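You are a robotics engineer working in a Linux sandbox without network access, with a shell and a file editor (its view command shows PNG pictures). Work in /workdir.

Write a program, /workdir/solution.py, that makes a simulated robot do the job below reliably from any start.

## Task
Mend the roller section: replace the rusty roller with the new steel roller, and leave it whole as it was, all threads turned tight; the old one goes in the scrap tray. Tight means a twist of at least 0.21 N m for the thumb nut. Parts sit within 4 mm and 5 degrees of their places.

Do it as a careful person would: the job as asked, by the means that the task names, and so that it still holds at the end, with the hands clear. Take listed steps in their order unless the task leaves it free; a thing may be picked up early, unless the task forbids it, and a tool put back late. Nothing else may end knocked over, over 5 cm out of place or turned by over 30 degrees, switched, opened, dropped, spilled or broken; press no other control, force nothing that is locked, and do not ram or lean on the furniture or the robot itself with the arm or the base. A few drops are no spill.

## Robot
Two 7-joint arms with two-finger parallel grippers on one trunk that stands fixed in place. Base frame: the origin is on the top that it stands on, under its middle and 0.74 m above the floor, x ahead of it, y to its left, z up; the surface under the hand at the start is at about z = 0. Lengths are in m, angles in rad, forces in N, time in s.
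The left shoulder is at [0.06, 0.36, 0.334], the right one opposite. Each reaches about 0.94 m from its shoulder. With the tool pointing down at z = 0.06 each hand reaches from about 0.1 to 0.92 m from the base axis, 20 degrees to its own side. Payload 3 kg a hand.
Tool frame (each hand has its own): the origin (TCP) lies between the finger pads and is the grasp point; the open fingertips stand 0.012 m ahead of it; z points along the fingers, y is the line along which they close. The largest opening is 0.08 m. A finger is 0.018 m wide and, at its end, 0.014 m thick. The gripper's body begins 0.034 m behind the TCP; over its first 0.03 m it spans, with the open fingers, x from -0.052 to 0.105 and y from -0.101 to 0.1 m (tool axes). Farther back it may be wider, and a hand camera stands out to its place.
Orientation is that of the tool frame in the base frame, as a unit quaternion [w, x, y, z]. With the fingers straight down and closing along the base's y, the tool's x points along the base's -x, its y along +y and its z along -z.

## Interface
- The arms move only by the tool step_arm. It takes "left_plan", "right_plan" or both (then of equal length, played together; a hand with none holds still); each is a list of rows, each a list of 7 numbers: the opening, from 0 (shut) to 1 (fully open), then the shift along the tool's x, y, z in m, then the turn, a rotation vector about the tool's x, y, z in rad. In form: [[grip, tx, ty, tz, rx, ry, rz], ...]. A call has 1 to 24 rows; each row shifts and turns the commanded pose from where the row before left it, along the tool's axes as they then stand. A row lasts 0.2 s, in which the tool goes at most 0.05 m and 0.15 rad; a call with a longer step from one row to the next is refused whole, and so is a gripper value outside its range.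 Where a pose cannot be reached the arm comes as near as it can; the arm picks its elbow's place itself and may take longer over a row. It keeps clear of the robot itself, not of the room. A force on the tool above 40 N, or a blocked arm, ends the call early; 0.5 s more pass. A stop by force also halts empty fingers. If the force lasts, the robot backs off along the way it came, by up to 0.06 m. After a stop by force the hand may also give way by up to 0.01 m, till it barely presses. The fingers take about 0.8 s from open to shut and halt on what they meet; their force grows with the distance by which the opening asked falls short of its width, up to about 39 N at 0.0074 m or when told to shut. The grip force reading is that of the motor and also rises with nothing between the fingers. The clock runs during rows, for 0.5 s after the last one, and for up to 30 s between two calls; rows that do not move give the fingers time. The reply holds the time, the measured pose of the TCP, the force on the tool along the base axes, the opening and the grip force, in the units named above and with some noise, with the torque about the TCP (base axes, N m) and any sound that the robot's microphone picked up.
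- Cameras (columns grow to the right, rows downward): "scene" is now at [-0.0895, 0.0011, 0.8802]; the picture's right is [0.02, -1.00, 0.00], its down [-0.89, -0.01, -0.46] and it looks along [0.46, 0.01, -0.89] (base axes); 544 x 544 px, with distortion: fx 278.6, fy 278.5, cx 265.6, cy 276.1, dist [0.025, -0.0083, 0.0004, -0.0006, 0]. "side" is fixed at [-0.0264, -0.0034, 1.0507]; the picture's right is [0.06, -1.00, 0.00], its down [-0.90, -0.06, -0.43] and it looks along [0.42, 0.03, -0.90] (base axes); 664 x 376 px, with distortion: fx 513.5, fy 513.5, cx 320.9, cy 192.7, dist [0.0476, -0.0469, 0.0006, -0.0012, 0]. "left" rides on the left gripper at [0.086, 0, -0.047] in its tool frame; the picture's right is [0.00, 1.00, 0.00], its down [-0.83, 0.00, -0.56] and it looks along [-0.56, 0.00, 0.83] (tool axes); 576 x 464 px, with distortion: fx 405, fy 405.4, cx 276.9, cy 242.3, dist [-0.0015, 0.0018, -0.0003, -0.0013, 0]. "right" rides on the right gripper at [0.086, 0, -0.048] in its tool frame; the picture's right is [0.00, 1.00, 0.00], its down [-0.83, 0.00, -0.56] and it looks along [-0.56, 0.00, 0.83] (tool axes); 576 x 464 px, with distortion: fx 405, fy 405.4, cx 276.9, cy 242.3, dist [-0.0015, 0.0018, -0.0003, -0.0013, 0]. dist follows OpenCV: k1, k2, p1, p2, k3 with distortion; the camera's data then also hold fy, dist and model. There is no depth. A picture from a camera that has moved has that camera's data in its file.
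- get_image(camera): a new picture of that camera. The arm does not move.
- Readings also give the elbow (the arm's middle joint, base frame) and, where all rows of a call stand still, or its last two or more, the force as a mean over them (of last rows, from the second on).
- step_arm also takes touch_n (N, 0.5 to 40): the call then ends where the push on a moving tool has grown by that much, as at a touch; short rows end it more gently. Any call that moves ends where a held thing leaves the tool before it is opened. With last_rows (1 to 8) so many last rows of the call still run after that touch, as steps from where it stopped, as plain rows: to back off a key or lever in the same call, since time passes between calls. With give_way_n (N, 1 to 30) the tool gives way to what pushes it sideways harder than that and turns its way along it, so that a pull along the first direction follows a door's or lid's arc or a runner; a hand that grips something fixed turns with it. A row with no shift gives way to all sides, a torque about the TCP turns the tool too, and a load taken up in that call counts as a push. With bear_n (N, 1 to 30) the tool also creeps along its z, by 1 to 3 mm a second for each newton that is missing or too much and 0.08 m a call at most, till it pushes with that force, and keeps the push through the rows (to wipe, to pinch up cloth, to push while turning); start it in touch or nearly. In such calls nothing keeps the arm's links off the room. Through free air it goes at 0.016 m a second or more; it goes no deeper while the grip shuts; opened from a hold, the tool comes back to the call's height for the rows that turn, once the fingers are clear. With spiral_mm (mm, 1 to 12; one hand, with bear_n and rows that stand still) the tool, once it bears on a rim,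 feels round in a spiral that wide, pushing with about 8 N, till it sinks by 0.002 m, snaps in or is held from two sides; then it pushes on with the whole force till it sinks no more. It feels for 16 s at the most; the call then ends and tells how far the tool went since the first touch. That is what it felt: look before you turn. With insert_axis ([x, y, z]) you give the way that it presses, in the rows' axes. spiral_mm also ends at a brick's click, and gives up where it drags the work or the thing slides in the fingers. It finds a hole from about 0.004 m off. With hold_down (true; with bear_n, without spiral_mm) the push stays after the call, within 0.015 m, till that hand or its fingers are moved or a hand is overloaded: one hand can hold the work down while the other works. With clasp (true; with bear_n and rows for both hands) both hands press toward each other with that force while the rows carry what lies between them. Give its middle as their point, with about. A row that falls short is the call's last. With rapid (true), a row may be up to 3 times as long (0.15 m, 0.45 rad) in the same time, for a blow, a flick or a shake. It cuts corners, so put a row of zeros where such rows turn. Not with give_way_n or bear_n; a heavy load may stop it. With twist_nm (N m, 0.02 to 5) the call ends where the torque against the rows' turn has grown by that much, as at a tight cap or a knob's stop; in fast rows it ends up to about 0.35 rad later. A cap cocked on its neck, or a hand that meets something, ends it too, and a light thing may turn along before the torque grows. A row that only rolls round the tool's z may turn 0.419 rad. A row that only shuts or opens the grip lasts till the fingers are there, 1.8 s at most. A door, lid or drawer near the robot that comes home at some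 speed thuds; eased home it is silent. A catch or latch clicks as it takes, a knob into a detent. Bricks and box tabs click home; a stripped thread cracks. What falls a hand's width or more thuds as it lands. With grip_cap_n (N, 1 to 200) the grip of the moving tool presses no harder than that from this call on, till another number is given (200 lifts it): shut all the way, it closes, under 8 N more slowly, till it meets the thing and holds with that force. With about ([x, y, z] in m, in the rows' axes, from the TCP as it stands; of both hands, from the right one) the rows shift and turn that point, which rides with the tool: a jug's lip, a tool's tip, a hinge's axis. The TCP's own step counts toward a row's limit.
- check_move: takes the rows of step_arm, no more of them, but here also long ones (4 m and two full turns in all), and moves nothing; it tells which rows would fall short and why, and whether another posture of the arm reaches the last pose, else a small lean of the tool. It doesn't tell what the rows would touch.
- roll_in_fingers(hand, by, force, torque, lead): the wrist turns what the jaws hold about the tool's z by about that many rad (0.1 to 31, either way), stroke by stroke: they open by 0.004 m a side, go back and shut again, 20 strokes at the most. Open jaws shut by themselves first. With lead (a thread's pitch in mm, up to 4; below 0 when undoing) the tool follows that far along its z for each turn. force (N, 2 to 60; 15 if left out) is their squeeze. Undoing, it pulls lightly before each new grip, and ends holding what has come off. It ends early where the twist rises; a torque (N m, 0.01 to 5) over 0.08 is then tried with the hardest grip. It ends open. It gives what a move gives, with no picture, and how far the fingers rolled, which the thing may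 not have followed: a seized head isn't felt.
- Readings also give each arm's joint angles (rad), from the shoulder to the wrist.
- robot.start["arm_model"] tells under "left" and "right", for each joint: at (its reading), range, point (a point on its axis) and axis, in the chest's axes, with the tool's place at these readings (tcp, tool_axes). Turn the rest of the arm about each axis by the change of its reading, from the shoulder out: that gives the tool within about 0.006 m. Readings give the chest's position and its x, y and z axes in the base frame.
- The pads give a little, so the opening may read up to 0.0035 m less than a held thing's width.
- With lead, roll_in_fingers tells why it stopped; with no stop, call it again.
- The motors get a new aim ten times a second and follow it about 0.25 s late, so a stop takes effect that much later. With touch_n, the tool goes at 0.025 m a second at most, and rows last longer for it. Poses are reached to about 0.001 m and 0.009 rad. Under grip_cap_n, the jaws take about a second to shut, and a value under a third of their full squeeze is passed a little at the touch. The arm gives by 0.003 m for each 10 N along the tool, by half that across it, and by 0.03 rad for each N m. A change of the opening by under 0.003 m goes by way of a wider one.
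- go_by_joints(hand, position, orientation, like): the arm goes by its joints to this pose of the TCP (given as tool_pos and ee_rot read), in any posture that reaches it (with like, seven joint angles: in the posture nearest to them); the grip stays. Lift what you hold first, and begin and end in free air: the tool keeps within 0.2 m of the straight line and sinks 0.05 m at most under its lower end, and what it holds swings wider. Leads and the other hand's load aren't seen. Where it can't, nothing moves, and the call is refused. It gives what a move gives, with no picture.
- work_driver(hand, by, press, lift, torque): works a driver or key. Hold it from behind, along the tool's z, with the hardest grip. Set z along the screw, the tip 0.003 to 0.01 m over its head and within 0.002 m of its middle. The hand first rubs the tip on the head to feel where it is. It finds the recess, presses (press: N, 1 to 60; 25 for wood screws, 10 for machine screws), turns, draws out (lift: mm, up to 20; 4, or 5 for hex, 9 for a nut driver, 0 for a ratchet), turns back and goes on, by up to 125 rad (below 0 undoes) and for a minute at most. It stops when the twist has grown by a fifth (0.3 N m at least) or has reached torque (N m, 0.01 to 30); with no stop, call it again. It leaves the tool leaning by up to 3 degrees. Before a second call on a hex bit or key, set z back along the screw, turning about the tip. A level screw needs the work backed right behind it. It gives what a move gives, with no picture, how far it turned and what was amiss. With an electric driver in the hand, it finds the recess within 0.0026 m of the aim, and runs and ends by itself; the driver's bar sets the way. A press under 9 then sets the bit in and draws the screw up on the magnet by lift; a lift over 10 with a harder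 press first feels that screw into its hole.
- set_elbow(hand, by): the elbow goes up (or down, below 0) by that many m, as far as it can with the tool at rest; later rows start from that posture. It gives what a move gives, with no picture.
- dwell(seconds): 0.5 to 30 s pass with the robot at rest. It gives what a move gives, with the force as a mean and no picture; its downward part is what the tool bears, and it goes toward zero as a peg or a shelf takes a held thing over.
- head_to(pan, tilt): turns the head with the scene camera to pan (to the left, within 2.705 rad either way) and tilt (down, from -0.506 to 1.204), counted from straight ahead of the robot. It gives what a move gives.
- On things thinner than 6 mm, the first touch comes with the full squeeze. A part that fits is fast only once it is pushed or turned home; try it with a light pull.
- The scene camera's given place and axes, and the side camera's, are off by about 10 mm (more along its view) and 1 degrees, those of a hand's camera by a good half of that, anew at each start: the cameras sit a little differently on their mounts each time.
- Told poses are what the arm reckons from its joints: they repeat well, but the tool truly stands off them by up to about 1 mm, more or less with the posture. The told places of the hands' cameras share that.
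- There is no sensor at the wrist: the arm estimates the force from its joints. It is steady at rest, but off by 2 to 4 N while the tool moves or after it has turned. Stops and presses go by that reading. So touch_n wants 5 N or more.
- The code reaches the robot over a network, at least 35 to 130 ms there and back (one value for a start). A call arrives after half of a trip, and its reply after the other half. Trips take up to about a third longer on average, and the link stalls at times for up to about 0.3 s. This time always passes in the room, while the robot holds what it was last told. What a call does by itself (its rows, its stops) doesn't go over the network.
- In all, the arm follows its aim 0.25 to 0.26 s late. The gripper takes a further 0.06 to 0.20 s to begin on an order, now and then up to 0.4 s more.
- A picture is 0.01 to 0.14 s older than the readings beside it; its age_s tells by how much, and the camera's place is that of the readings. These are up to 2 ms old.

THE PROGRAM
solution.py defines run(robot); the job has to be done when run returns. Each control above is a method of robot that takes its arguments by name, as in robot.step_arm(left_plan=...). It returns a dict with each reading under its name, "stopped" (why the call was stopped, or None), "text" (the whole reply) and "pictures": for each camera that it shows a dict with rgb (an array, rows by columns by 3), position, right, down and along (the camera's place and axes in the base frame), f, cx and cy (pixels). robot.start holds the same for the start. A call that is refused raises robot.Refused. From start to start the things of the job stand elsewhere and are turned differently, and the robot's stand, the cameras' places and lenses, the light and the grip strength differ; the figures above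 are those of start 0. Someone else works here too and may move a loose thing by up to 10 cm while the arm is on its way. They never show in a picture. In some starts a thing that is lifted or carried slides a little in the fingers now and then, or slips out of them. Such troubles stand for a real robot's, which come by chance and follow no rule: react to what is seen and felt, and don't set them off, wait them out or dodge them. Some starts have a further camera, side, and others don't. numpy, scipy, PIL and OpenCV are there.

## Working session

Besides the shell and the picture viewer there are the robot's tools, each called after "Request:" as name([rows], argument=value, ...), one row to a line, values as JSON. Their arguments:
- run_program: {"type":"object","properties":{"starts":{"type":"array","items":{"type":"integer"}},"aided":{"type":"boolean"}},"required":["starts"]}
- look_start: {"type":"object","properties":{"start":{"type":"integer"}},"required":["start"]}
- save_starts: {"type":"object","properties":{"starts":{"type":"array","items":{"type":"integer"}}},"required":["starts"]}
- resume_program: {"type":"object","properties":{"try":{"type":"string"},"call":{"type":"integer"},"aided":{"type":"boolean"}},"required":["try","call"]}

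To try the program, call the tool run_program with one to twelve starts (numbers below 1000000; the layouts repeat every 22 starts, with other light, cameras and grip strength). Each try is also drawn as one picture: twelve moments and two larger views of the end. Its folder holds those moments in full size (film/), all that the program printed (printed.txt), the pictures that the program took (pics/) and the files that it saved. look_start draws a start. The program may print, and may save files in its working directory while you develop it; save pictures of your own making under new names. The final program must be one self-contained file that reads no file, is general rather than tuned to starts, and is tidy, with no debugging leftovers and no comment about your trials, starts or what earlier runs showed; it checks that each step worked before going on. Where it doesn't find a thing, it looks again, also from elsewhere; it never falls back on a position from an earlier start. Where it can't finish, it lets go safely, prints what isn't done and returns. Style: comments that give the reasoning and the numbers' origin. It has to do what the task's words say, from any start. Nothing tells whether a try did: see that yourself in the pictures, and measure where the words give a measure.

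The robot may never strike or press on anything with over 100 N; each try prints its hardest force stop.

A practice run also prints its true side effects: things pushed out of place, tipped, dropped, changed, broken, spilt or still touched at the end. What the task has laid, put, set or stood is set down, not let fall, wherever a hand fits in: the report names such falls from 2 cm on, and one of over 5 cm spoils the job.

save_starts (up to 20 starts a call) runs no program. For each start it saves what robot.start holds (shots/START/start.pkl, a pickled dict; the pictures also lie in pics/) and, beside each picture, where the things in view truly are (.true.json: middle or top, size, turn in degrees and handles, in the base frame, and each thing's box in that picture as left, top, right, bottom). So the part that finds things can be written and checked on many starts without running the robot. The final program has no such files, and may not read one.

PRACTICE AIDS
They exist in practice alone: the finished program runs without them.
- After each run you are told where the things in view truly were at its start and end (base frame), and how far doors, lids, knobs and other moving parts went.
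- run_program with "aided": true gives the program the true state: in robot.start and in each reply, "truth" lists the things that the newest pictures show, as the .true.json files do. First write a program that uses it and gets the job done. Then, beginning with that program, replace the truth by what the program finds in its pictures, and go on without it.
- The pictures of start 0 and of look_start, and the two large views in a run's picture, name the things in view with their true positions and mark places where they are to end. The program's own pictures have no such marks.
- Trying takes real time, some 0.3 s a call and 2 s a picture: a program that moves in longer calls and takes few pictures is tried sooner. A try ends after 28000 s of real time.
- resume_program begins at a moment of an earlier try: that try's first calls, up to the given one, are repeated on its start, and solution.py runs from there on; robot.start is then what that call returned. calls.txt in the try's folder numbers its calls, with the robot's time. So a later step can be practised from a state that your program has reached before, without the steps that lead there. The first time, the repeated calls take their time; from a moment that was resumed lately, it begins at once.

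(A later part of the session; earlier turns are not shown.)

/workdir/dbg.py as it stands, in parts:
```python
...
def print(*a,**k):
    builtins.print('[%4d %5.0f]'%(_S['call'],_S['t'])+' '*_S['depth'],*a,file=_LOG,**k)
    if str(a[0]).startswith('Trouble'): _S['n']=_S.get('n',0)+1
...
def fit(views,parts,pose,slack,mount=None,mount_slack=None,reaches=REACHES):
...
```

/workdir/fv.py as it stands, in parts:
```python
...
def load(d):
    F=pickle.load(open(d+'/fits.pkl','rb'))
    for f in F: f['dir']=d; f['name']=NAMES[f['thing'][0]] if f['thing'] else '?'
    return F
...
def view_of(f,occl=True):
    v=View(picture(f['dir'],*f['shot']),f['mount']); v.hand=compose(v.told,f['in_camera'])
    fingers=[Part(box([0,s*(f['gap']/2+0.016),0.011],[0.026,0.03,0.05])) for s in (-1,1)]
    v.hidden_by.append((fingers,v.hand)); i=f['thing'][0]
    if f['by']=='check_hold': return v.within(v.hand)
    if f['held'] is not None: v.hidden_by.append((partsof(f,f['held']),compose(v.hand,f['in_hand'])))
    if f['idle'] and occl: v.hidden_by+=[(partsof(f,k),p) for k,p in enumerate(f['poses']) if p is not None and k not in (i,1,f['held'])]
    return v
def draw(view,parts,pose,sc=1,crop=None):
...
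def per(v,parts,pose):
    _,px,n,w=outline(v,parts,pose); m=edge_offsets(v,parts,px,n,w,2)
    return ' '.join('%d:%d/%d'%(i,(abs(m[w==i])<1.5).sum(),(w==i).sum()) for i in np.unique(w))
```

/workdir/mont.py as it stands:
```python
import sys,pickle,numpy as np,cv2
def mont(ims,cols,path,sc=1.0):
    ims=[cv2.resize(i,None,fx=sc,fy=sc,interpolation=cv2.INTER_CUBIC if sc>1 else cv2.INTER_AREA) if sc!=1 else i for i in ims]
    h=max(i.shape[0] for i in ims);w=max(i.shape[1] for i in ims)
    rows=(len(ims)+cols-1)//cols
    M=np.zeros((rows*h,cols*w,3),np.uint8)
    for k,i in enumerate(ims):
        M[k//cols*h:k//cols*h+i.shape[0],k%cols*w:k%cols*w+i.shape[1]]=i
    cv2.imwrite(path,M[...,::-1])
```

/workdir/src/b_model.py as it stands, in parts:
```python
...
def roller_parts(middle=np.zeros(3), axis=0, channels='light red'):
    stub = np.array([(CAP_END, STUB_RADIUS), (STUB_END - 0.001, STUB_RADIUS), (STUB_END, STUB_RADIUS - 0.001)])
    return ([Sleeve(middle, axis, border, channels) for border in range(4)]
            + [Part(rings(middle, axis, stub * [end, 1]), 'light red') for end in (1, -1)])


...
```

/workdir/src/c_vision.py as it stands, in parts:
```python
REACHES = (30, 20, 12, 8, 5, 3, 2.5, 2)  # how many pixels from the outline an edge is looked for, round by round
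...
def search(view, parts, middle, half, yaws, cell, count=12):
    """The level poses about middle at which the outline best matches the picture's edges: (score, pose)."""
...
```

```bash
cd /workdir; cat lg.sh; ls runs | tail -14; grep -n -B8 -A6 Trouble runs/041_start259/log.txt | cut -c1-200 | grep -v unreach | head -90
```

```text
#!/bin/bash
# lg.sh run start from to [width]
awk -v a=$3 -v b=$4 '{n=substr($0,2,4)+0} n>=a&&n<=b' /workdir/runs/$1_start$2/log.txt | sed -E 's/ +/ /g; s/the force on the tool changed by as m/touch/; s/0\.([0-9]{3})[0-9]/.\1/g' | cut -c1-${5:-170}
039_start250
040_start237
041_start243
041_start246
041_start247
041_start251
041_start252
041_start253
041_start254
041_start255
041_start256
041_start257
041_start259
041_start261
58-[ 278   572]   measure rusty roller 0.87 [ 0.2663 -0.4535  0.0238  0.1258 -0.0124  1.5432] d [   1.4    0.4   -3.8   -0.  -113.8  -20.8] ERR [ 0.3  0.5 -0.2] -0.6 tilt 11 | 0:50/52 1:13/15 2:53/54 
59-[ 278   572] put_on new roller left
60-[ 290   600]   measure new roller 0.93 [ 0.158   0.1443  0.0272  0.     -0.0058  1.0464] d [-0.1 -0.4 -0.2 -0.  -5.9 -2.8] ERR [ 0.  -0.7 -0.8] -0.0 tilt 0 | 0:63/71 1:15/15 2:71/72 3:15/15 4:11/11
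61-[ 293   606]    measure new roller 0.92 [ 0.158   0.1439  0.0284  0.     -0.0003  1.0469] d [-0.1 -0.4  1.2  0.   5.5  0.5] ERR [-0.  -1.1  0.4] -0.0 tilt 0 | 0:84/84 2:73/85 3:42/42 5:15/19
62-[ 307   620]   grasp new roller [ 0.1405  0.1138  0.0339 -0.001  -0.0017  1.049 ] in [ 0.035  0.    -0.005 -0.    -0.     0.   ] gap 0.0396 F 35.1 q [ 1.4  0.4 -0.   2.4  0.   0.3  0.3]
64-[ 314   632]    check_hold  new roller True 0.92 [35.  -0.2 -5.9 -0.   4.2 -2.3] ERR [-0.  -0.4 -0.2] -0.7 tilt 1 | 0:70/72 2:59/73 3:70/70 5:41/45
65-[ 315   632]    measure frame 0.83 [ 0.2816 -0.1351  0.0002  0.0009 -0.0005  0.0301] d [-0.1 -0.3  0.1  0.5 -0.3  1.4] ERR [-0.4 -1.1  0.2] -0.3 tilt 0 | 0:12/12 1:13/14 4:4/4 6:33/33 7:22/24 8:32/
66:[ 323   646] Trouble: the new roller did not touch down.
67-[ 323   646] recover  right
68-[ 324   648] put_on new roller right
69-[ 327   650]    check_hold  new roller True 0.91 [34.9 -0.2 -6.  -0.   5.4 -3.1] ERR [-0.6 -0.3  0. ] -0.2 tilt 0 | 0:72/73 2:59/73 3:70/70 5:38/45
70-[ 328   650]    measure frame 0.83 [ 0.2814 -0.1348  0.0002  0.0013 -0.0008  0.0299] d [-0.2  0.3  0.   0.4 -0.3 -0.2] ERR [-0.6 -0.8  0.2] -0.3 tilt 0 | 0:13/13 1:13/13 4:3/3 6:33/33 7:22/24 8:32/
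71:[ 334   661] Trouble: the new roller did not touch down.
72-[ 334   661] recover  right
73-[ 335   662]  park  right
74-[ 335   662]    free_spots new roller [ 0.37    0.365  -2.3253] room 0.166
75-[ 340   682]     stop:  the force on the tool changed by as m z 0.0260 F [-0.3, 0.5, -2.5] grip 0.0396 35.3
76-[ 341   683]     stop:  the force on the tool changed by as m z 0.0260 F [-0.3, 0.1, -3.6] grip 0.0396 34.7
77-[ 350   705] put_on new roller -
--
121-[ 530  1100]     roll 21.3 15.708 6  z 0.0835
122-[ 533  1127]     roll 5.6 2.356 3 the twist at the wrist rose to the torque asked for z 0.0800
123-[ 536  1141]     roll 3.3 0.017 2 the twist at the wrist rose to the torque asked for z 0.0815
124-[ 541  1148]    measure thumb nut 0.97 [ 0.2865 -0.2483  0.0721 -0.007   0.0005  0.0266] d [ 0.5 -0.2 -0.2 -7.8  1.2 -0.1] ERR [ 0.5 -0.3  0.1] 0.0 tilt 0 | 0:54/57 2:15/15
125-[ 541  1148]   confirm thumb nut off [ 0.4 -0.2 -0.2 -7.8  1.2]
126-[ 541  1148] put_on thumb nut left
127-[ 544  1153]   measure thumb nut 0.88 [ 0.4306  0.1094  0.007  -0.0032 -0.0011  0.5616] d [-0.2 -0.1 -0.2 -0.5 -0.   0.2] ERR [ 0.6 -0.6 -1. ] 0.0 tilt 0 | 0:39/43 2:9/11
128-[ 547  1158]    measure thumb nut 0.00 [0.4306 0.1094 0.0075 0.     0.     0.5616] d [0.  0.  0.5 3.2 1.1 0. ] ERR [64.6 42.4 -0.5] 0.0 tilt 0 | 
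129:[ 547  1158] Trouble: the thumb nut is no longer where it was.
130-[ 547  1158] recover  left
131-[ 549  1161] put_on thumb nut left
132-[ 552  1166]   measure thumb nut 0.00 [0.4306 0.1094 0.0075 0.     0.     0.5616] d [0.  0.  0.5 3.2 1.1 0. ] ERR [64.6 42.4 -0.5] 0.0 tilt 0 | 
133-[ 552  1166]   best_fit thumb nut 0.92 [ 0.3663  0.0662  0.0069 -0.0056  0.0006  0.0006] ERR [ 0.3 -0.8 -1.1] 0.0 tilt 0
134-[ 555  1169]   measure thumb nut 0.91 [ 0.3665  0.0662  0.007  -0.0025 -0.0033  0.0011] d [ 0.2 -0.   0.2  3.1 -3.9  0.5] ERR [ 0.5 -0.8 -1. ] 0.0 tilt 0 | 0:39/43 2:10/11
135-[ 558  1173]    measure thumb nut 0.91 [ 0.3665  0.066   0.0073 -0.0019  0.0004  0.0013] d [ 0.  -0.2  0.3  0.7  3.6  0.2] ERR [ 0.5 -1.  -0.7] 0.0 tilt 0 | 0:60/65 2:15/17
```

```bash
cd /workdir; grep -n -B4 -A1 Trouble runs/041_start254/log.txt | cut -c1-200 | grep -v unreach | head -60; grep -h " grasp" runs/041_start*/log.txt | sed 's/.*q //' | awk '{print}' | tr -d '[]' | awk '{ if ($3>1.0 || $3<-1.0) print }' | head -30
```

```text
21-[ 111   282]   best_fit new roller 0.44 [ 0.225  -0.197   0.0353  0.      0.0101  1.577 ] ERR [  25.  -328.    -9.7] -9.6 tilt 0
22-[ 114   289]   best_fit new roller 0.47 [ 0.3244 -0.184   0.0209 -0.     -0.015   1.5696] ERR [ 124.4 -315.   -24.1] -10.1 tilt 0
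23-[ 117   295]   best_fit new roller 0.38 [ 0.2765 -0.6491  0.0156 -0.     -0.0209  3.1223] ERR [  76.5 -780.1  -29.4] 78.9 tilt 0
24-[ 128   325]   best_fit new roller 0.29 [ 0.307  -0.6485  0.0155  0.      0.0014  0.001 ] ERR [ 107.  -779.5  -29.5] 80.1 tilt 0
25:[ 128   325] Trouble: the new roller was not found.
26-[ 128   325] recover  right
--
40-[ 221   518]  unscrew thumb nut right
41-[ 251   590]  park  right
42-[ 251   590]    free_spots thumb nut [ 0.43   -0.1    -2.1204] room 0.081
43-[ 254   602]     stop:  the held thing left the tool; the com z 0.0583 F [-0.4, 0.5, -0.2] grip 0.0 25.5
44:[ 254   602] Trouble: the part slipped out of the fingers.
45-[ 254   602] recover  right
--
83-[ 406   876]   grasp rusty roller [ 0.2797  0.1092  0.0538 -0.0028  0.0002 -4.5395] in [ 0.035  0.    -0.005  0.    -0.009 -0.   ] gap 0.0395 F 35.4 q [ 2.5 -0.6 -1.9  2.8 -1.4  0.6 -2.7]
84-[ 412   887]   check_hold  rusty roller True 0.96 [35.4  0.1 -9.   0.   0.4 -1.1] ERR [ 0.4  0.4 -0.4] 0.1 tilt 0 | 0:54/56 2:54/54 3:54/54 5:72/80
85-[ 413   887]   measure scrap tray 0.81 [ 0.2657 -0.1651  0.0192 -0.0001  0.0004  1.5738] d [ 0.  -1.9 -0.1 -0.   0.4 -1.1] ERR [ 0.7 -0.1 -0.8] 0.2 tilt 0 | 0:144/177
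86-[ 414   888]    SAYS left hand out of reach, approached as far as the arm can: row 1 (row 1: joint 1 at its end (1 is at the shoulder); short by 0.016 m and 0.0 rad)
87:[ 414   888] Trouble: the left arm fell short.
88-[ 414   888] recover  left
--
123-[ 451   903]   check_hold  rusty roller True 0.96 [35.5  0.1 -9.2  0.   2.6 -1. ] ERR [ 0.1  0.6 -1. ] 0.1 tilt 6 | 0:54/55 2:55/55 3:54/54 5:71/80
124-[ 452   903]   measure scrap tray 0.77 [ 0.265  -0.1656  0.0189 -0.0001  0.0013  1.5714] d [-0.7 -0.6 -0.2  0.   0.9 -2.4] ERR [ 0.  -0.6 -1.1] 0.0 tilt 0 | 0:127/166
125-[ 454   905]    SAYS left hand out of reach, approached as far as the arm can: row 1 (row 1: joint 1, 2 at its end (1 is at the shoulder); short by 0.005 m and 0.0 rad)
126:[ 454   905] Trouble: something is in the way of the rusty roller.
127-[ 454   905] recover  left
--
163-[ 590  1127]   confirm keeper off [-0.6  0.8  0.1 -7.2  1.4]
164-[ 590  1127] put_on keeper right
165-[ 593  1132]   measure keeper 1.00 [ 0.4596 -0.3689  0.0067 -0.0014 -0.0005  0.9645] d [-0.6 -0.4 -0.7 -0.2  0.3  1.1] ERR [-0.4  1.1 -0.3] 0.3 tilt 0 | 0:156/156 4:8/8 6:8/8
166-[ 596  1136]    measure keeper 0.00 [ 0.4557 -0.3668 -0.0017 -0.0008  0.0037  1.0549] d [-3.8  2.1 -8.3  0.5  4.2 90.4] ERR [45.7 55.2 -8.7] 5.4 tilt 0 | 0:8/185 4:0/17
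167:[ 596  1136] Trouble: the keeper is no longer where it was.
168-[ 596  1136] recover  right
--
193-[ 676  1248]    check_hold  thumb nut True 0.89 [  -4.9   -0.    -8.9 3141.7    6.5    0. ] ERR [ 1.3  1.  -0.1] 0.0 tilt 90 | 0:63/71 3:17/19
194-[ 693  1284]  park  right
195-[ 693  1284]    free_spots thumb nut [ 0.415  -0.055   1.6783] room 0.066
196-[ 697  1297]     stop:  the held thing left the tool; the com z 0.0651 F [0.0, 0.7, -0.2] grip 0.0 27.7
197:[ 697  1297] Trouble: the part slipped out of the fingers.
198-[ 697  1297] recover  right
 1.5 -1.  -2.   2.6 -1.6  0.9 -0.4
-1.4 -0.5  2.4  2.5  0.9  0.4  1.6
-2.3 -0.6  2.4  2.6  1.3  0.4  0.8
 2.5 -0.6 -1.9  2.8 -1.4  0.6 -2.7
-1.9 -0.6  2.5  2.5  1.1  0.4  1.5
-1.7  0.9  1.1  2.7 -1.6  0.8 -0.1
 2.2 -0.5 -2.5  2.6 -1.3  0.3 -3. 
-1.5 -1.3  2.3  1.2  1.   1.1  1.4
-0.3  0.6  1.1  2.4 -1.   0.6  0.1
-1.3 -1.   2.3  1.7  0.9  0.9  0.6
-0.9 -0.9  2.   2.4  1.3  0.8  0.1
-1.1 -0.7  2.3  2.3  1.   0.6 -1.1
-1.6 -1.5  2.2  0.8  1.1  1.2  2. 
```

```bash
cd /workdir; ls runs/041_start259 | head; sed -n '314,336p' runs/041_start259/calls.txt | cut -c1-400
```

```text
calls.txt
film
film.png
fits.pkl
log.txt
pics
printed.txt
solution.py
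314 631.9 s get_image
315 632.1 s get_image
316 633.7 s step_arm
317 636.8 s step_arm
318 637.8 s step_arm
319 638.6 s step_arm
320 639.5 s step_arm
321 640.3 s step_arm
322 641.1 s step_arm
323 646.0 s step_arm
324 647.6 s step_arm
325 648.4 s check_move
326 650.2 s step_arm
327 650.3 s get_image
328 650.5 s get_image
329 652.4 s step_arm
330 653.5 s step_arm
331 654.4 s step_arm
332 655.2 s step_arm
333 656.0 s step_arm
334 660.6 s step_arm
335 662.3 s step_arm
336 667.2 s check_move
```

```bash
cd /workdir; grep -n -B6 -A3 Trouble runs/041_start257/log.txt | cut -c1-220 | grep -v unreach | head -70; cat t40.py | head -40; cat off.py
```

```text
61-[ 289   564]   check_hold  rusty roller True 0.96 [  34.3   -0.1   -4.5    0.     0.9 3139.2] ERR [ 0.3 -0.1  0.9] -0.1 tilt 16 | 0:56/56 1:67/67 2:57/57 4:63/75
62-[ 290   564]   measure scrap tray 0.76 [ 0.265  -0.4662  0.0199  0.0001 -0.0005  1.5716] d [ 0.5 -0.7  0.4  0.  -0.   0.1] ERR [ 0.  -1.2 -0.1] 0.0 tilt 0 | 0:104/136
63-[ 293   571]    SAYS left hand out of reach, approached as far as the arm can: row 1 (row 1: the arm is stretched; short by 0.003 m and 0.0 rad)
64:[ 293   571] Trouble: the rusty roller did not touch down.
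65-[ 293   571] recover  left
66-[ 294   573]    SAYS left hand out of reach, approached as far as the arm can: row 8 (row 8: joint 3 at its end (1 is at the shoulder); short by 0.009 m and 0.0 rad)
67:[ 294   573] Trouble: the left arm fell short.
68-[ 294   573] recover  left
69-[ 295   574]  park  left
70-[ 295   574]    free_spots rusty roller [ 0.1    -0.115   4.3247] room 0.076
74-[ 301   590]     stop:  the force on the tool passed its limi z 0.0439 F [1.0, 0.8, -5.0] grip 0.0395 44.6
75-[ 302   591]     stop:  the force on the tool changed by as m z 0.0432 F [-2.2, 1.8, -2.2] grip 0.0395 44.2
76:[ 302   591] Trouble: something is in the way of the rusty roller.
77-[ 302   591] recover  left
78-[ 303   593] scrap rusty roller left
--
169:[ 393   593] Trouble: the left arm does not reach there.
170-[ 393   593] recover  left
171-[ 394   627]  park  left
172-[ 394   627]    free_spots rusty roller [0.445  0.38   1.9651] room 0.096
"""clutter maps: t40.py RUN_startN ..."""
from off import *
import multiprocessing as mp
def one(d):
    d='runs/'+d; F=load(d); job,view,L=job_for(d)
    first=next(f for f in F if all(p is not None for p in f['poses']) and f['by']!='calibrate' and f['name'].startswith('nut'))
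    for t,p in zip(job.things,first['poses']): t.pose=p
    job.map_clutter(view); view.eye += (job.frame.pose - job.matches(view, job.frame, job.frame.pose[:3], 0.05, 0.003, 1)[0][1])[:3]; job.map_clutter(view)
    ab=view.from_above(BENCH,0.7,0.003); im=ab.rgb.astype(np.uint8).copy()
    for tree,c in ((job.low_clutter,(0,255,0)),(job.tall_clutter,(255,0,0))):
        px=ab.project(np.c_[tree.data,np.zeros(len(tree.data))])[0].round().astype(int); px=px[((px>=0)&(px<len(im))).all(axis=1)]
        im[px[:,1],px[:,0]]=c
    return label(np.rot90(im)[70:360].copy(),'L%d'%(L%22))
with mp.Pool(2) as p: R=p.map(one,sys.argv[1:])
mont(R,3,'v/a.png')
"""offline Job on a logged head picture"""
from fv import *
class FakeRobot:
    class Refused(Exception): pass
    def __init__(s,L): s.start=pickle.load(open(f'/workdir/shots/{L%22}/start.pkl','rb'))
def head_pic(d):
    calls=[int(l.split()[0]) for l in open(d+'/calls.txt') if 'get_image' in l]
    return picture(d,calls[0],'scene')
def job_for(d):
    L=int(d.split('start')[-1]); r=FakeRobot(L); job=Job(r); pic=head_pic(d)
    r.head_to=lambda **k:None; r.get_image=lambda camera:{'pictures':{'scene':pic}}
    return job,job.overview(),L
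def truths(L):
    import lay
    fr,tr,nw,T=lay.layout(L%22)
    P=lambda t,z,add=0: None if t is None else level([*t['centre'][:2],z if z is not None else t['centre'][2]],np.radians(t['yaw']+add))
    return P(fr,0,90),P(tr,0.02),P(nw,None)
```

```bash
cd /workdir; export OMP_NUM_THREADS=1; python3 t40.py 041_start257 041_start254 041_start259; ls runs/041_start257/film | head -20; tail -20 runs/041_start257/printed.txt | cut -c1-300
```

```text
00_0s.png
01_45s.png
02_104s.png
03_154s.png
04_215s.png
05_339s.png
06_470s.png
07_720s.png
08_842s.png
09_985s.png
10_1265s.png
11_1481s.png
[ 293   571] Trouble: the rusty roller did not touch down.
[ 294   573] Trouble: the left arm fell short.
[ 302   591] Trouble: something is in the way of the rusty roller.
[ 393   593] Trouble: the left arm does not reach there.
[ 718  1481] END cpu 131
```

View /workdir/v/a.png

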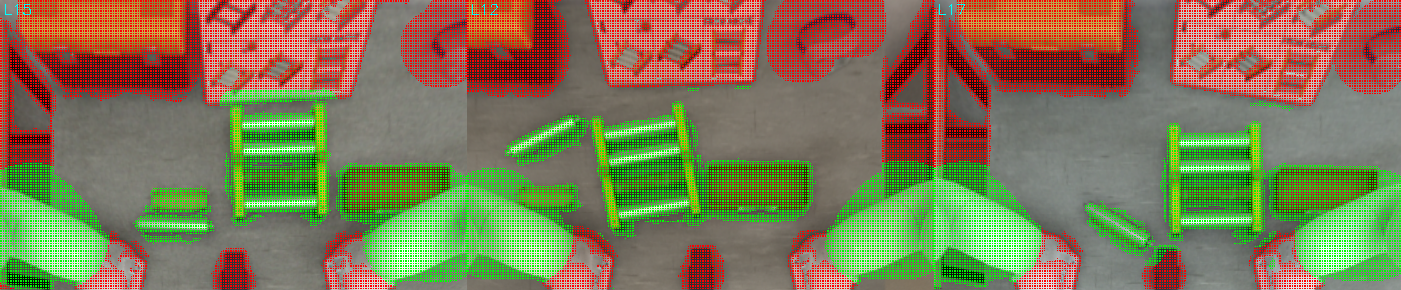

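```bash
cd /workdir; cat fv.py; sed -n 1,24p runs/041_start254/log.txt | cut -c1-200; cat t42.py
```

```text
import pickle,json,glob,sys,time
import numpy as np,cv2
from mont import mont
for f in sorted(glob.glob('/workdir/src/*.py')): exec(open(f).read())
np.set_printoptions(precision=4,suppress=True,linewidth=200)
NAMES=['frame','tray','old','new','nut0','nut1','keeper0','keeper1']
def load(d):
    F=pickle.load(open(d+'/fits.pkl','rb'))
    for f in F: f['dir']=d; f['name']=NAMES[f['thing'][0]] if f['thing'] else '?'
    return F
def picture(d,call,cam):
    calls=[int(l.split()[0]) for l in open(d+'/calls.txt') if 'get_image' in l]
    pics=sorted((p for p in glob.glob(d+'/pics/*.png') if '/000_' not in p),key=lambda p:int(p.split('/')[-1].split('_')[0]))
    p=pics[calls.index(call)-len(calls)]; assert cam in p
    j=json.load(open(p[:-4]+'.json')); j['rgb']=cv2.imread(p)[...,::-1].copy()
    return j
def partsof(f,i):
    return [bare_frame_parts(f['idle']) if f['idle'] else whole_frame_parts(),tray_parts(),roller_parts(),roller_parts(),nut_parts(),nut_parts(),keeper_parts(),keeper_parts()][i]
def view_of(f,occl=True):
    v=View(picture(f['dir'],*f['shot']),f['mount']); v.hand=compose(v.told,f['in_camera'])
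    fingers=[Part(box([0,s*(f['gap']/2+0.016),0.011],[0.026,0.03,0.05])) for s in (-1,1)]
    v.hidden_by.append((fingers,v.hand)); i=f['thing'][0]
    if f['by']=='check_hold': return v.within(v.hand)
    if f['held'] is not None: v.hidden_by.append((partsof(f,f['held']),compose(v.hand,f['in_hand'])))
    if f['idle'] and occl: v.hidden_by+=[(partsof(f,k),p) for k,p in enumerate(f['poses']) if p is not None and k not in (i,1,f['held'])]
    return v
def draw(view,parts,pose,sc=1,crop=None):
    places,pixels,normals,which=outline(view,parts,pose); miss=edge_offsets(view,parts,pixels,normals,which,2)
    im=cv2.resize(view.rgb.astype(np.uint8),None,fx=sc,fy=sc,interpolation=cv2.INTER_CUBIC)
    for p,m in zip(pixels,miss):
        c=(0,255,0) if abs(m)<0.7 else (0,120,255) if abs(m)<1.5 else (255,0,0) if np.isfinite(m) else (255,0,255)
        cv2.circle(im,tuple(np.round(((p+0.5)*sc-0.5)*16).astype(int)),20,c,-1,cv2.LINE_AA,4)
    if crop:
        c=np.clip((view.project(pose[None,:3])[0][0]*sc).astype(int),crop,np.array(im.shape[1::-1])-crop); im=im[c[1]-crop:c[1]+crop,c[0]-crop:c[0]+crop].copy()
    return im
def label(im,t): cv2.putText(im,t,(3,14),0,0.5,(0,255,255),1); return im
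def best_per_shot(F):
    B={}
    for f in F:
        k=(f['dir'],f['shot'],f['name'])
        if k not in B or f['out'][2]>B[k]['out'][2]: B[k]=f
    return list(B.values())
def truth_of(f,name,near):
    N={'new':'steel roller','old':'rusty roller','frame':'roller section frame','tray':'scrap tray','nut':'thumb nut','keeper':'yellow keeper bar'}[name.rstrip('01')]
    T=[t for t in f['truth'] if t['name']==N and 'centre' in t]
    if not T: return None
    t=min(T,key=lambda t:np.linalg.norm(np.array(t['centre'])-near[:3]))
    yaw=np.radians(t['yaw']+(90 if name.rstrip('01') in('frame','keeper') else 0)); yaw=near[5]+wrap(yaw-near[5],np.pi)
    return np.r_[np.array(t['centre'])*([1,1,0] if name=='frame' else 1),0,0,yaw],t['tilt']
def per(v,parts,pose):
    _,px,n,w=outline(v,parts,pose); m=edge_offsets(v,parts,px,n,w,2)
    return ' '.join('%d:%d/%d'%(i,(abs(m[w==i])<1.5).sum(),(w==i).sum()) for i in np.unique(w))
[   9    21] survey  -
[   9    21]  overview  -
[  11    22]   head_matches frame [0.32 0.16 0.16] ERR [11. 10.  0.] -0.8 tilt 0 ; [0.44 0.18 0.21] ERR [131.  34.   0.] 2.2 tilt 0
[  11    22]   head_matches scrap tray [ 0.28 -0.16  1.6 ]  ; [ 0.28 -0.1   1.6 ] 
[  11    22]   head_matches new roller [0.42 0.47 1.98] ERR [ 0. 14.  0.] -1.4 tilt 0 ; [0.43 0.45 1.98] ERR [ 9. -4.  0.] -1.4 tilt 0
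[  34    84]   calibrate right share 0.93 mount [ 0.006  -0.0053 -0.0034  0.0053 -0.0021  0.0034] frame [ 0.3117  0.1507  0.0001  0.0002 -0.0008  0.1686] ERR [0.7 0.7 0.1] -0.3 tilt 0
[  62   147]   calibrate left share 0.93 mount [ 0.0062 -0.0014 -0.0035  0.0051  0.0038 -0.0044] frame [ 0.3106  0.1502 -0.0001  0.0006  0.0009  0.1737] ERR [-0.4  0.2 -0.1] -0.0 tilt 0
[  65   157]   measure scrap tray 1.00 [ 0.2657 -0.1631  0.0193 -0.0001 -0.      1.5767] d [-12.3  -3.1  -0.7  -0.1  -0.  -23.3] ERR [ 0.7  1.9 -0.7] 0.3 tilt 0 | 0:187/187
[  68   164]   measure new roller 0.00 [ 0.4284  0.4727 -0.0077 -0.      0.0093  2.0012] d [  6.4   1.7 -27.7  -0.    9.3  18.2] ERR [  6.4  15.7 -27.7] -0.3 tilt 0 | 0:60/61 1:10/12 2:55/60 3:0/12 4:
[  68   164]   best_fit new roller 0.21 [ 0.4036  0.4486  0.0169  0.     -0.0116  1.8008] ERR [-18.4  -8.4  -3.1] -11.8 tilt 0
[  71   175]   best_fit new roller 0.31 [ 0.594   0.6085  0.0219  0.     -0.002   1.5459] ERR [172.  151.5   1.9] -26.4 tilt 0
[  71   175]  overview  left
[  77   191]   head_matches new roller [0.42 0.47 1.98] ERR [ 0. 14.  0.] -1.4 tilt 0 ; [0.41 0.49 2.03] ERR [-9. 32.  0.] 1.5 tilt 0
[  84   213]   best_fit new roller 0.37 [ 0.2647  0.3816  0.0248 -0.     -0.0025  1.5799] ERR [-157.3  -75.4    4.8] -24.5 tilt 0
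[  87   220]   best_fit new roller 0.81 [0.2314 0.1288 0.0168 0.     0.005  1.7394] ERR [ 31.4  -2.2 -28.2] -0.3 tilt 0
[  90   228]   measure new roller 0.00 [0.2234 0.1275 0.0143 0.     0.0034 1.7372] d [-8.  -1.4 -2.4 -0.  -1.6 -2.2] ERR [ 23.4  -3.5 -30.7] -0.5 tilt 0 | 2:68/68
[  90   228]   best_fit new roller 0.38 [ 0.1612  0.0843  0.0527 -0.     -0.009   1.7429] ERR [-38.8 -46.7   7.7] -0.1 tilt 0
[  93   238]   best_fit new roller 0.38 [0.6027 0.0563 0.019  0.     0.0016 1.586 ] ERR [ 180.7 -111.7  -26. ] -9.1 tilt 0
[ 105   269]   best_fit new roller 0.48 [ 0.2068 -0.2022  0.0244  0.     -0.0016  1.5786] ERR [   6.8 -333.2  -20.6] -9.6 tilt 0
[ 108   275]   best_fit new roller 0.31 [0.6005 0.024  0.0218 0.     0.0048 1.5896] ERR [ 178.5 -144.   -23.2] -8.9 tilt 0
[ 111   282]   best_fit new roller 0.44 [ 0.225  -0.197   0.0353  0.      0.0101  1.577 ] ERR [  25.  -328.    -9.7] -9.6 tilt 0
[ 114   289]   best_fit new roller 0.47 [ 0.3244 -0.184   0.0209 -0.     -0.015   1.5696] ERR [ 124.4 -315.   -24.1] -10.1 tilt 0
[ 117   295]   best_fit new roller 0.38 [ 0.2765 -0.6491  0.0156 -0.     -0.0209  3.1223] ERR [  76.5 -780.1  -29.4] 78.9 tilt 0
[ 128   325]   best_fit new roller 0.29 [ 0.307  -0.6485  0.0155  0.      0.0014  0.001 ] ERR [ 107.  -779.5  -29.5] 80.1 tilt 0
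"""head mount from the measured frame, tray, roller"""
from off import *
import multiprocessing as mp
def one(d):
    d='runs/'+d; F=load(d); job,view,L=job_for(d)
    first=next(f for f in F if all(p is not None for p in f['poses']) and f['by']!='calibrate' and f['name'].startswith('nut'))
    for t,p in zip(job.things,first['poses']): t.pose=p
    def errs(view):
        out=[]
        for t in (job.frame,job.tray,job.new):
            m=search(view,t.parts,t.pose[:3],0.05,[t.pose[5]],0.002,1)
            out.append(((m[0][1]-t.pose)[:2]*1000).round().tolist()+[round(float(m[0][0]),2)])
        return out
    a=errs(view)
    guess=job.head_matches(view,job.frame)[0]
    mount=np.r_[(job.frame.pose-guess)[:3]@view.told_axes,0,0,0]
    view.set_mount(mount); b=errs(view)
    _,m2,share=fit([view],job.frame.parts,job.frame.pose,np.zeros(6),mount,[0.01]*3+[0.02]*3,REACHES[4:])
    view.set_mount(m2); c=errs(view)
    return '%s\n  %s\n  %s\n  %s %.2f %s'%(d,a,b,c,share,m2.round(3))
with mp.Pool(2) as p: print('\n'.join(p.map(one,sys.argv[1:])))
```

```bash
cd /workdir; export OMP_NUM_THREADS=1; cat > t43.py <<'E'
from fv import *
d='runs/041_start254'; F=load(d)
fs=[f for f in F if f['shot'][0]==68]
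for f in fs[:14]: print(f['by'],f['guess'],f['out'][0],round(f['out'][2],2))
f=fs[0]; v=view_of(f); P=roller_parts()
true=np.r_[0.422,0.457,0.02,0,0,2.006]
ims=[]
for pose in (f['guess'],f['out'][0],true):
    print(pose,per(v,P,pose)); ims.append(draw(v,P,pose,1))
p,_,s=fit([v],P,true,f['slack'],reaches=REACHES[4:]); print(p,s,per(v,P,p)); ims.append(draw(v,P,p,1))
mont(ims,2,'v/a.png')
E
python3 t43.py
```

```text
measure [0.422  0.471  0.02   0.     0.     1.9831] [ 0.4216  0.471   0.0226 -0.      0.0111  2.0026] 0.3
measure [0.422  0.471  0.02   0.     0.     1.9831] [ 0.4185  0.4687  0.0224 -0.     -0.0079  1.9624] 0.3
measure [0.422  0.471  0.02   0.     0.     1.9831] [ 0.4284  0.4727 -0.0077 -0.      0.0093  2.0012] 0.56
measure [0.416 0.455 0.02  0.    0.    2.   ] [ 0.4173  0.4555  0.0166  0.     -0.0036  1.9955] 0.48
measure [0.416 0.455 0.02  0.    0.    2.   ] [ 0.4238  0.4653  0.0024 -0.     -0.0094  1.9916] 0.53
measure [0.416 0.455 0.02  0.    0.    2.   ] [ 0.4282  0.472  -0.0066 -0.      0.0064  2.0034] 0.58
measure [0.412 0.465 0.02  0.    0.    2.   ] [ 0.4122  0.4656  0.0175 -0.     -0.0029  1.9937] 0.4
measure [0.412 0.465 0.02  0.    0.    2.   ] [ 0.4343  0.4631 -0.0109  0.     -0.0071  2.0039] 0.64
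measure [0.412 0.465 0.02  0.    0.    2.   ] [ 0.4281  0.472  -0.0065 -0.      0.009   2.0031] 0.57
measure [0.422 0.443 0.02  0.    0.    2.   ] [ 0.4309  0.45    0.0012  0.     -0.0146  2.0109] 0.64
measure [0.422 0.443 0.02  0.    0.    2.   ] [ 0.4337  0.461  -0.0078  0.     -0.003   2.0045] 0.49
measure [0.422 0.443 0.02  0.    0.    2.   ] [ 0.4276  0.4706 -0.0041 -0.      0.0142  2.0019] 0.57
measure [0.432  0.445  0.02   0.     0.     2.1017] [ 0.431   0.4467  0.0208 -0.     -0.0027  2.1004] 0.24
measure [0.432  0.445  0.02   0.     0.     2.1017] [ 0.4366  0.4442  0.0149 -0.      0.0001  2.1042] 0.27
[0.422  0.471  0.02   0.     0.     1.9831] 0:29/68 1:1/14 2:3/68 3:0/14 4:0/11 5:0/11
[ 0.4216  0.471   0.0226 -0.      0.0111  2.0026] 0:67/69 1:2/14 2:1/69 3:0/14 4:0/11 5:1/11
[0.422 0.457 0.02  0.    0.    2.006] 0:68/69 1:13/14 2:39/69 3:0/15 4:6/12 5:3/9
[ 0.4218  0.4575  0.0194 -0.     -0.0047  2.0097] 0.7733814122736025 0:69/69 1:13/14 2:40/68 3:14/15 4:5/12 5:6/9
```

View /workdir/v/a.png

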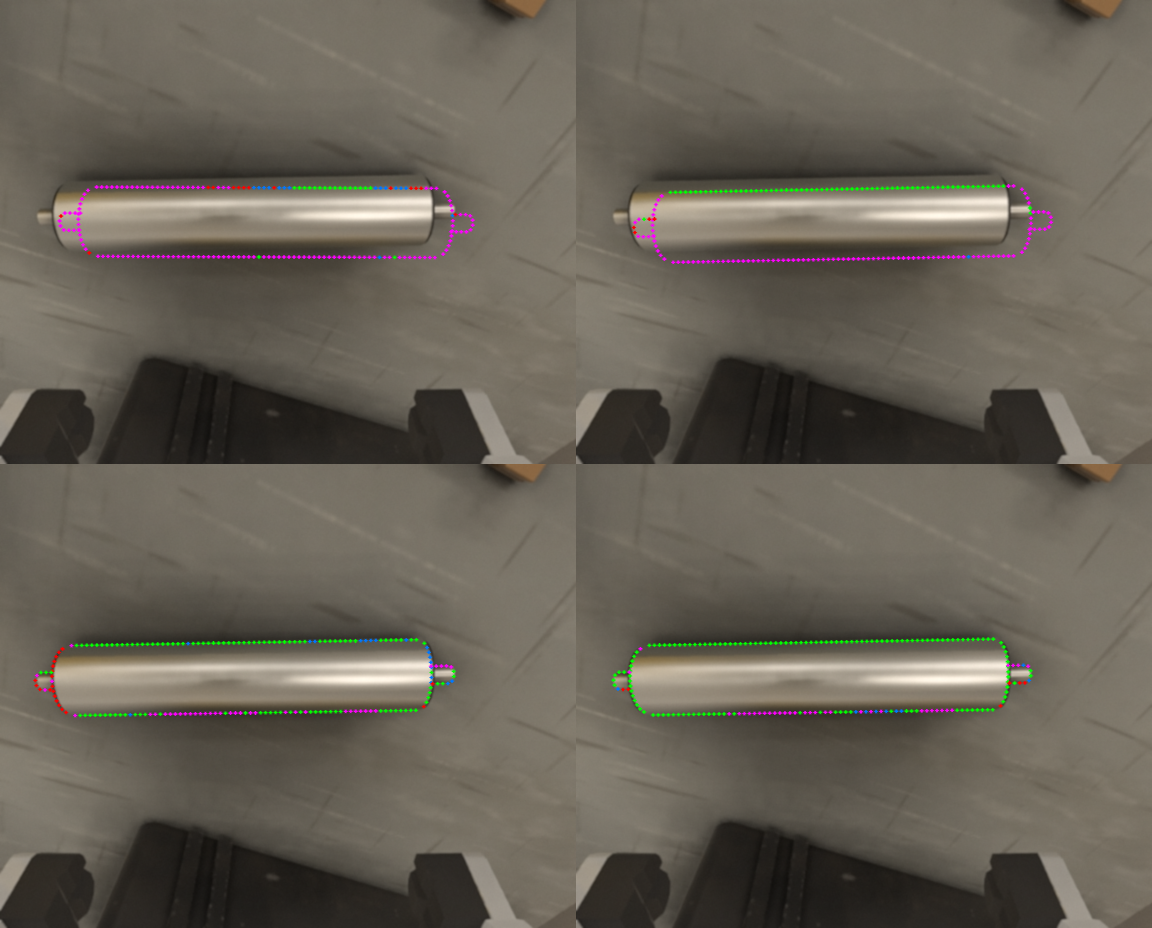

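```bash
cd /workdir; export OMP_NUM_THREADS=1; cat > t43.py <<'E'
from fv import *
d='runs/041_start254'; F=load(d)
fs=[f for f in F if f['shot'][0]==68]
f=fs[0]; v=view_of(f); P=roller_parts()
true=np.r_[0.422,0.457,0.02,0,0,2.006]
G=[]
for f in fs:
    if not any(np.allclose(f['guess'],g) for g in G): G.append(f['guess'])
for g in G:
    print(g)
    for sl in (f['slack']*[1,1,0,1,0,1],):
        for skip in (4,2,0):
            p,_,s=fit([v],P,g,sl,reaches=REACHES[skip:]); print('    ',skip,((p-true)*1000).round(1),round(s,2))
for s,p in search(v,P,np.array([0.422,0.471,0.02]),0.12,np.arange(0,np.pi,4*0.002/0.236),0.002,10): print(round(float(s),3),((p-true)*1000).round(1))
E
python3 t43.py
```

```text
[0.422  0.471  0.02   0.     0.     1.9831]
     4 [ 0.4 15.4  0.   0.   0.   2.2] 0.3
     2 [ -1.5  11.2  -0.   -0.   -0.  -41. ] 0.24
     0 [-0.4  0.2 -0.  -0.   0.   0.9] 0.67
[0.416 0.455 0.02  0.    0.    2.   ]
     4 [ -5.9  -3.5  -0.    0.   -0.  -14.9] 0.44
     2 [ -5.8  -3.4  -0.    0.   -0.  -16.4] 0.45
     0 [-0.4  0.2  0.  -0.  -0.   1.1] 0.64
[0.412 0.465 0.02  0.    0.    2.   ]
     4 [-11.1   7.5  -0.   -0.   -0.  -13.7] 0.39
     2 [-11.1   7.6  -0.   -0.   -0.  -14.6] 0.38
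     0 [-0.7  1.   0.  -0.  -0.   1.1] 0.64
[0.422 0.443 0.02  0.    0.    2.   ]
     4 [ -1.  -14.9  -0.   -0.   -0.  -13.7] 0.38
     2 [ -0.9 -15.   -0.   -0.   -0.  -13.9] 0.37
     0 [-0.4  0.2  0.  -0.  -0.   1. ] 0.65
[0.432  0.445  0.02   0.     0.     2.1017]
     4 [ 9.4 -9.8  0.  -0.  -0.  94.7] 0.26
     2 [ 9.9 -9.3  0.  -0.   0.  99.2] 0.27
     0 [-0.4  0.2  0.  -0.  -0.   1.6] 0.65
[0.4    0.447  0.02   0.     0.     1.8305]
     4 [ -21.6  -11.2    0.     0.    -0.  -175.3] 0.17
     2 [ -23.3  -12.1   -0.    -0.     0.  -156.5] 0.17
     0 [ -25.8  -15.    -0.     0.    -0.  -183.1] 0.18
0.546 [-6. -2.  0.  0.  0. -6.]
0.494 [-10.   8.   0.   0.   0.  -6.]
0.479 [  0. -14.   0.   0.   0.  -6.]
0.403 [ 10.  -12.    0.    0.    0.   95.7]
0.383 [ -22.   -10.     0.     0.     0.  -175.5]
0.38 [-34. -12.   0.   0.   0.  -6.]
0.366 [ -20.   -24.     0.     0.     0.  -175.5]
0.36 [-22. -36.   0.   0.   0.  -6.]
0.327 [-52.  28.   0.   0.   0.  -6.]
0.256 [ 42.    8.    0.    0.    0.  -39.9]
```

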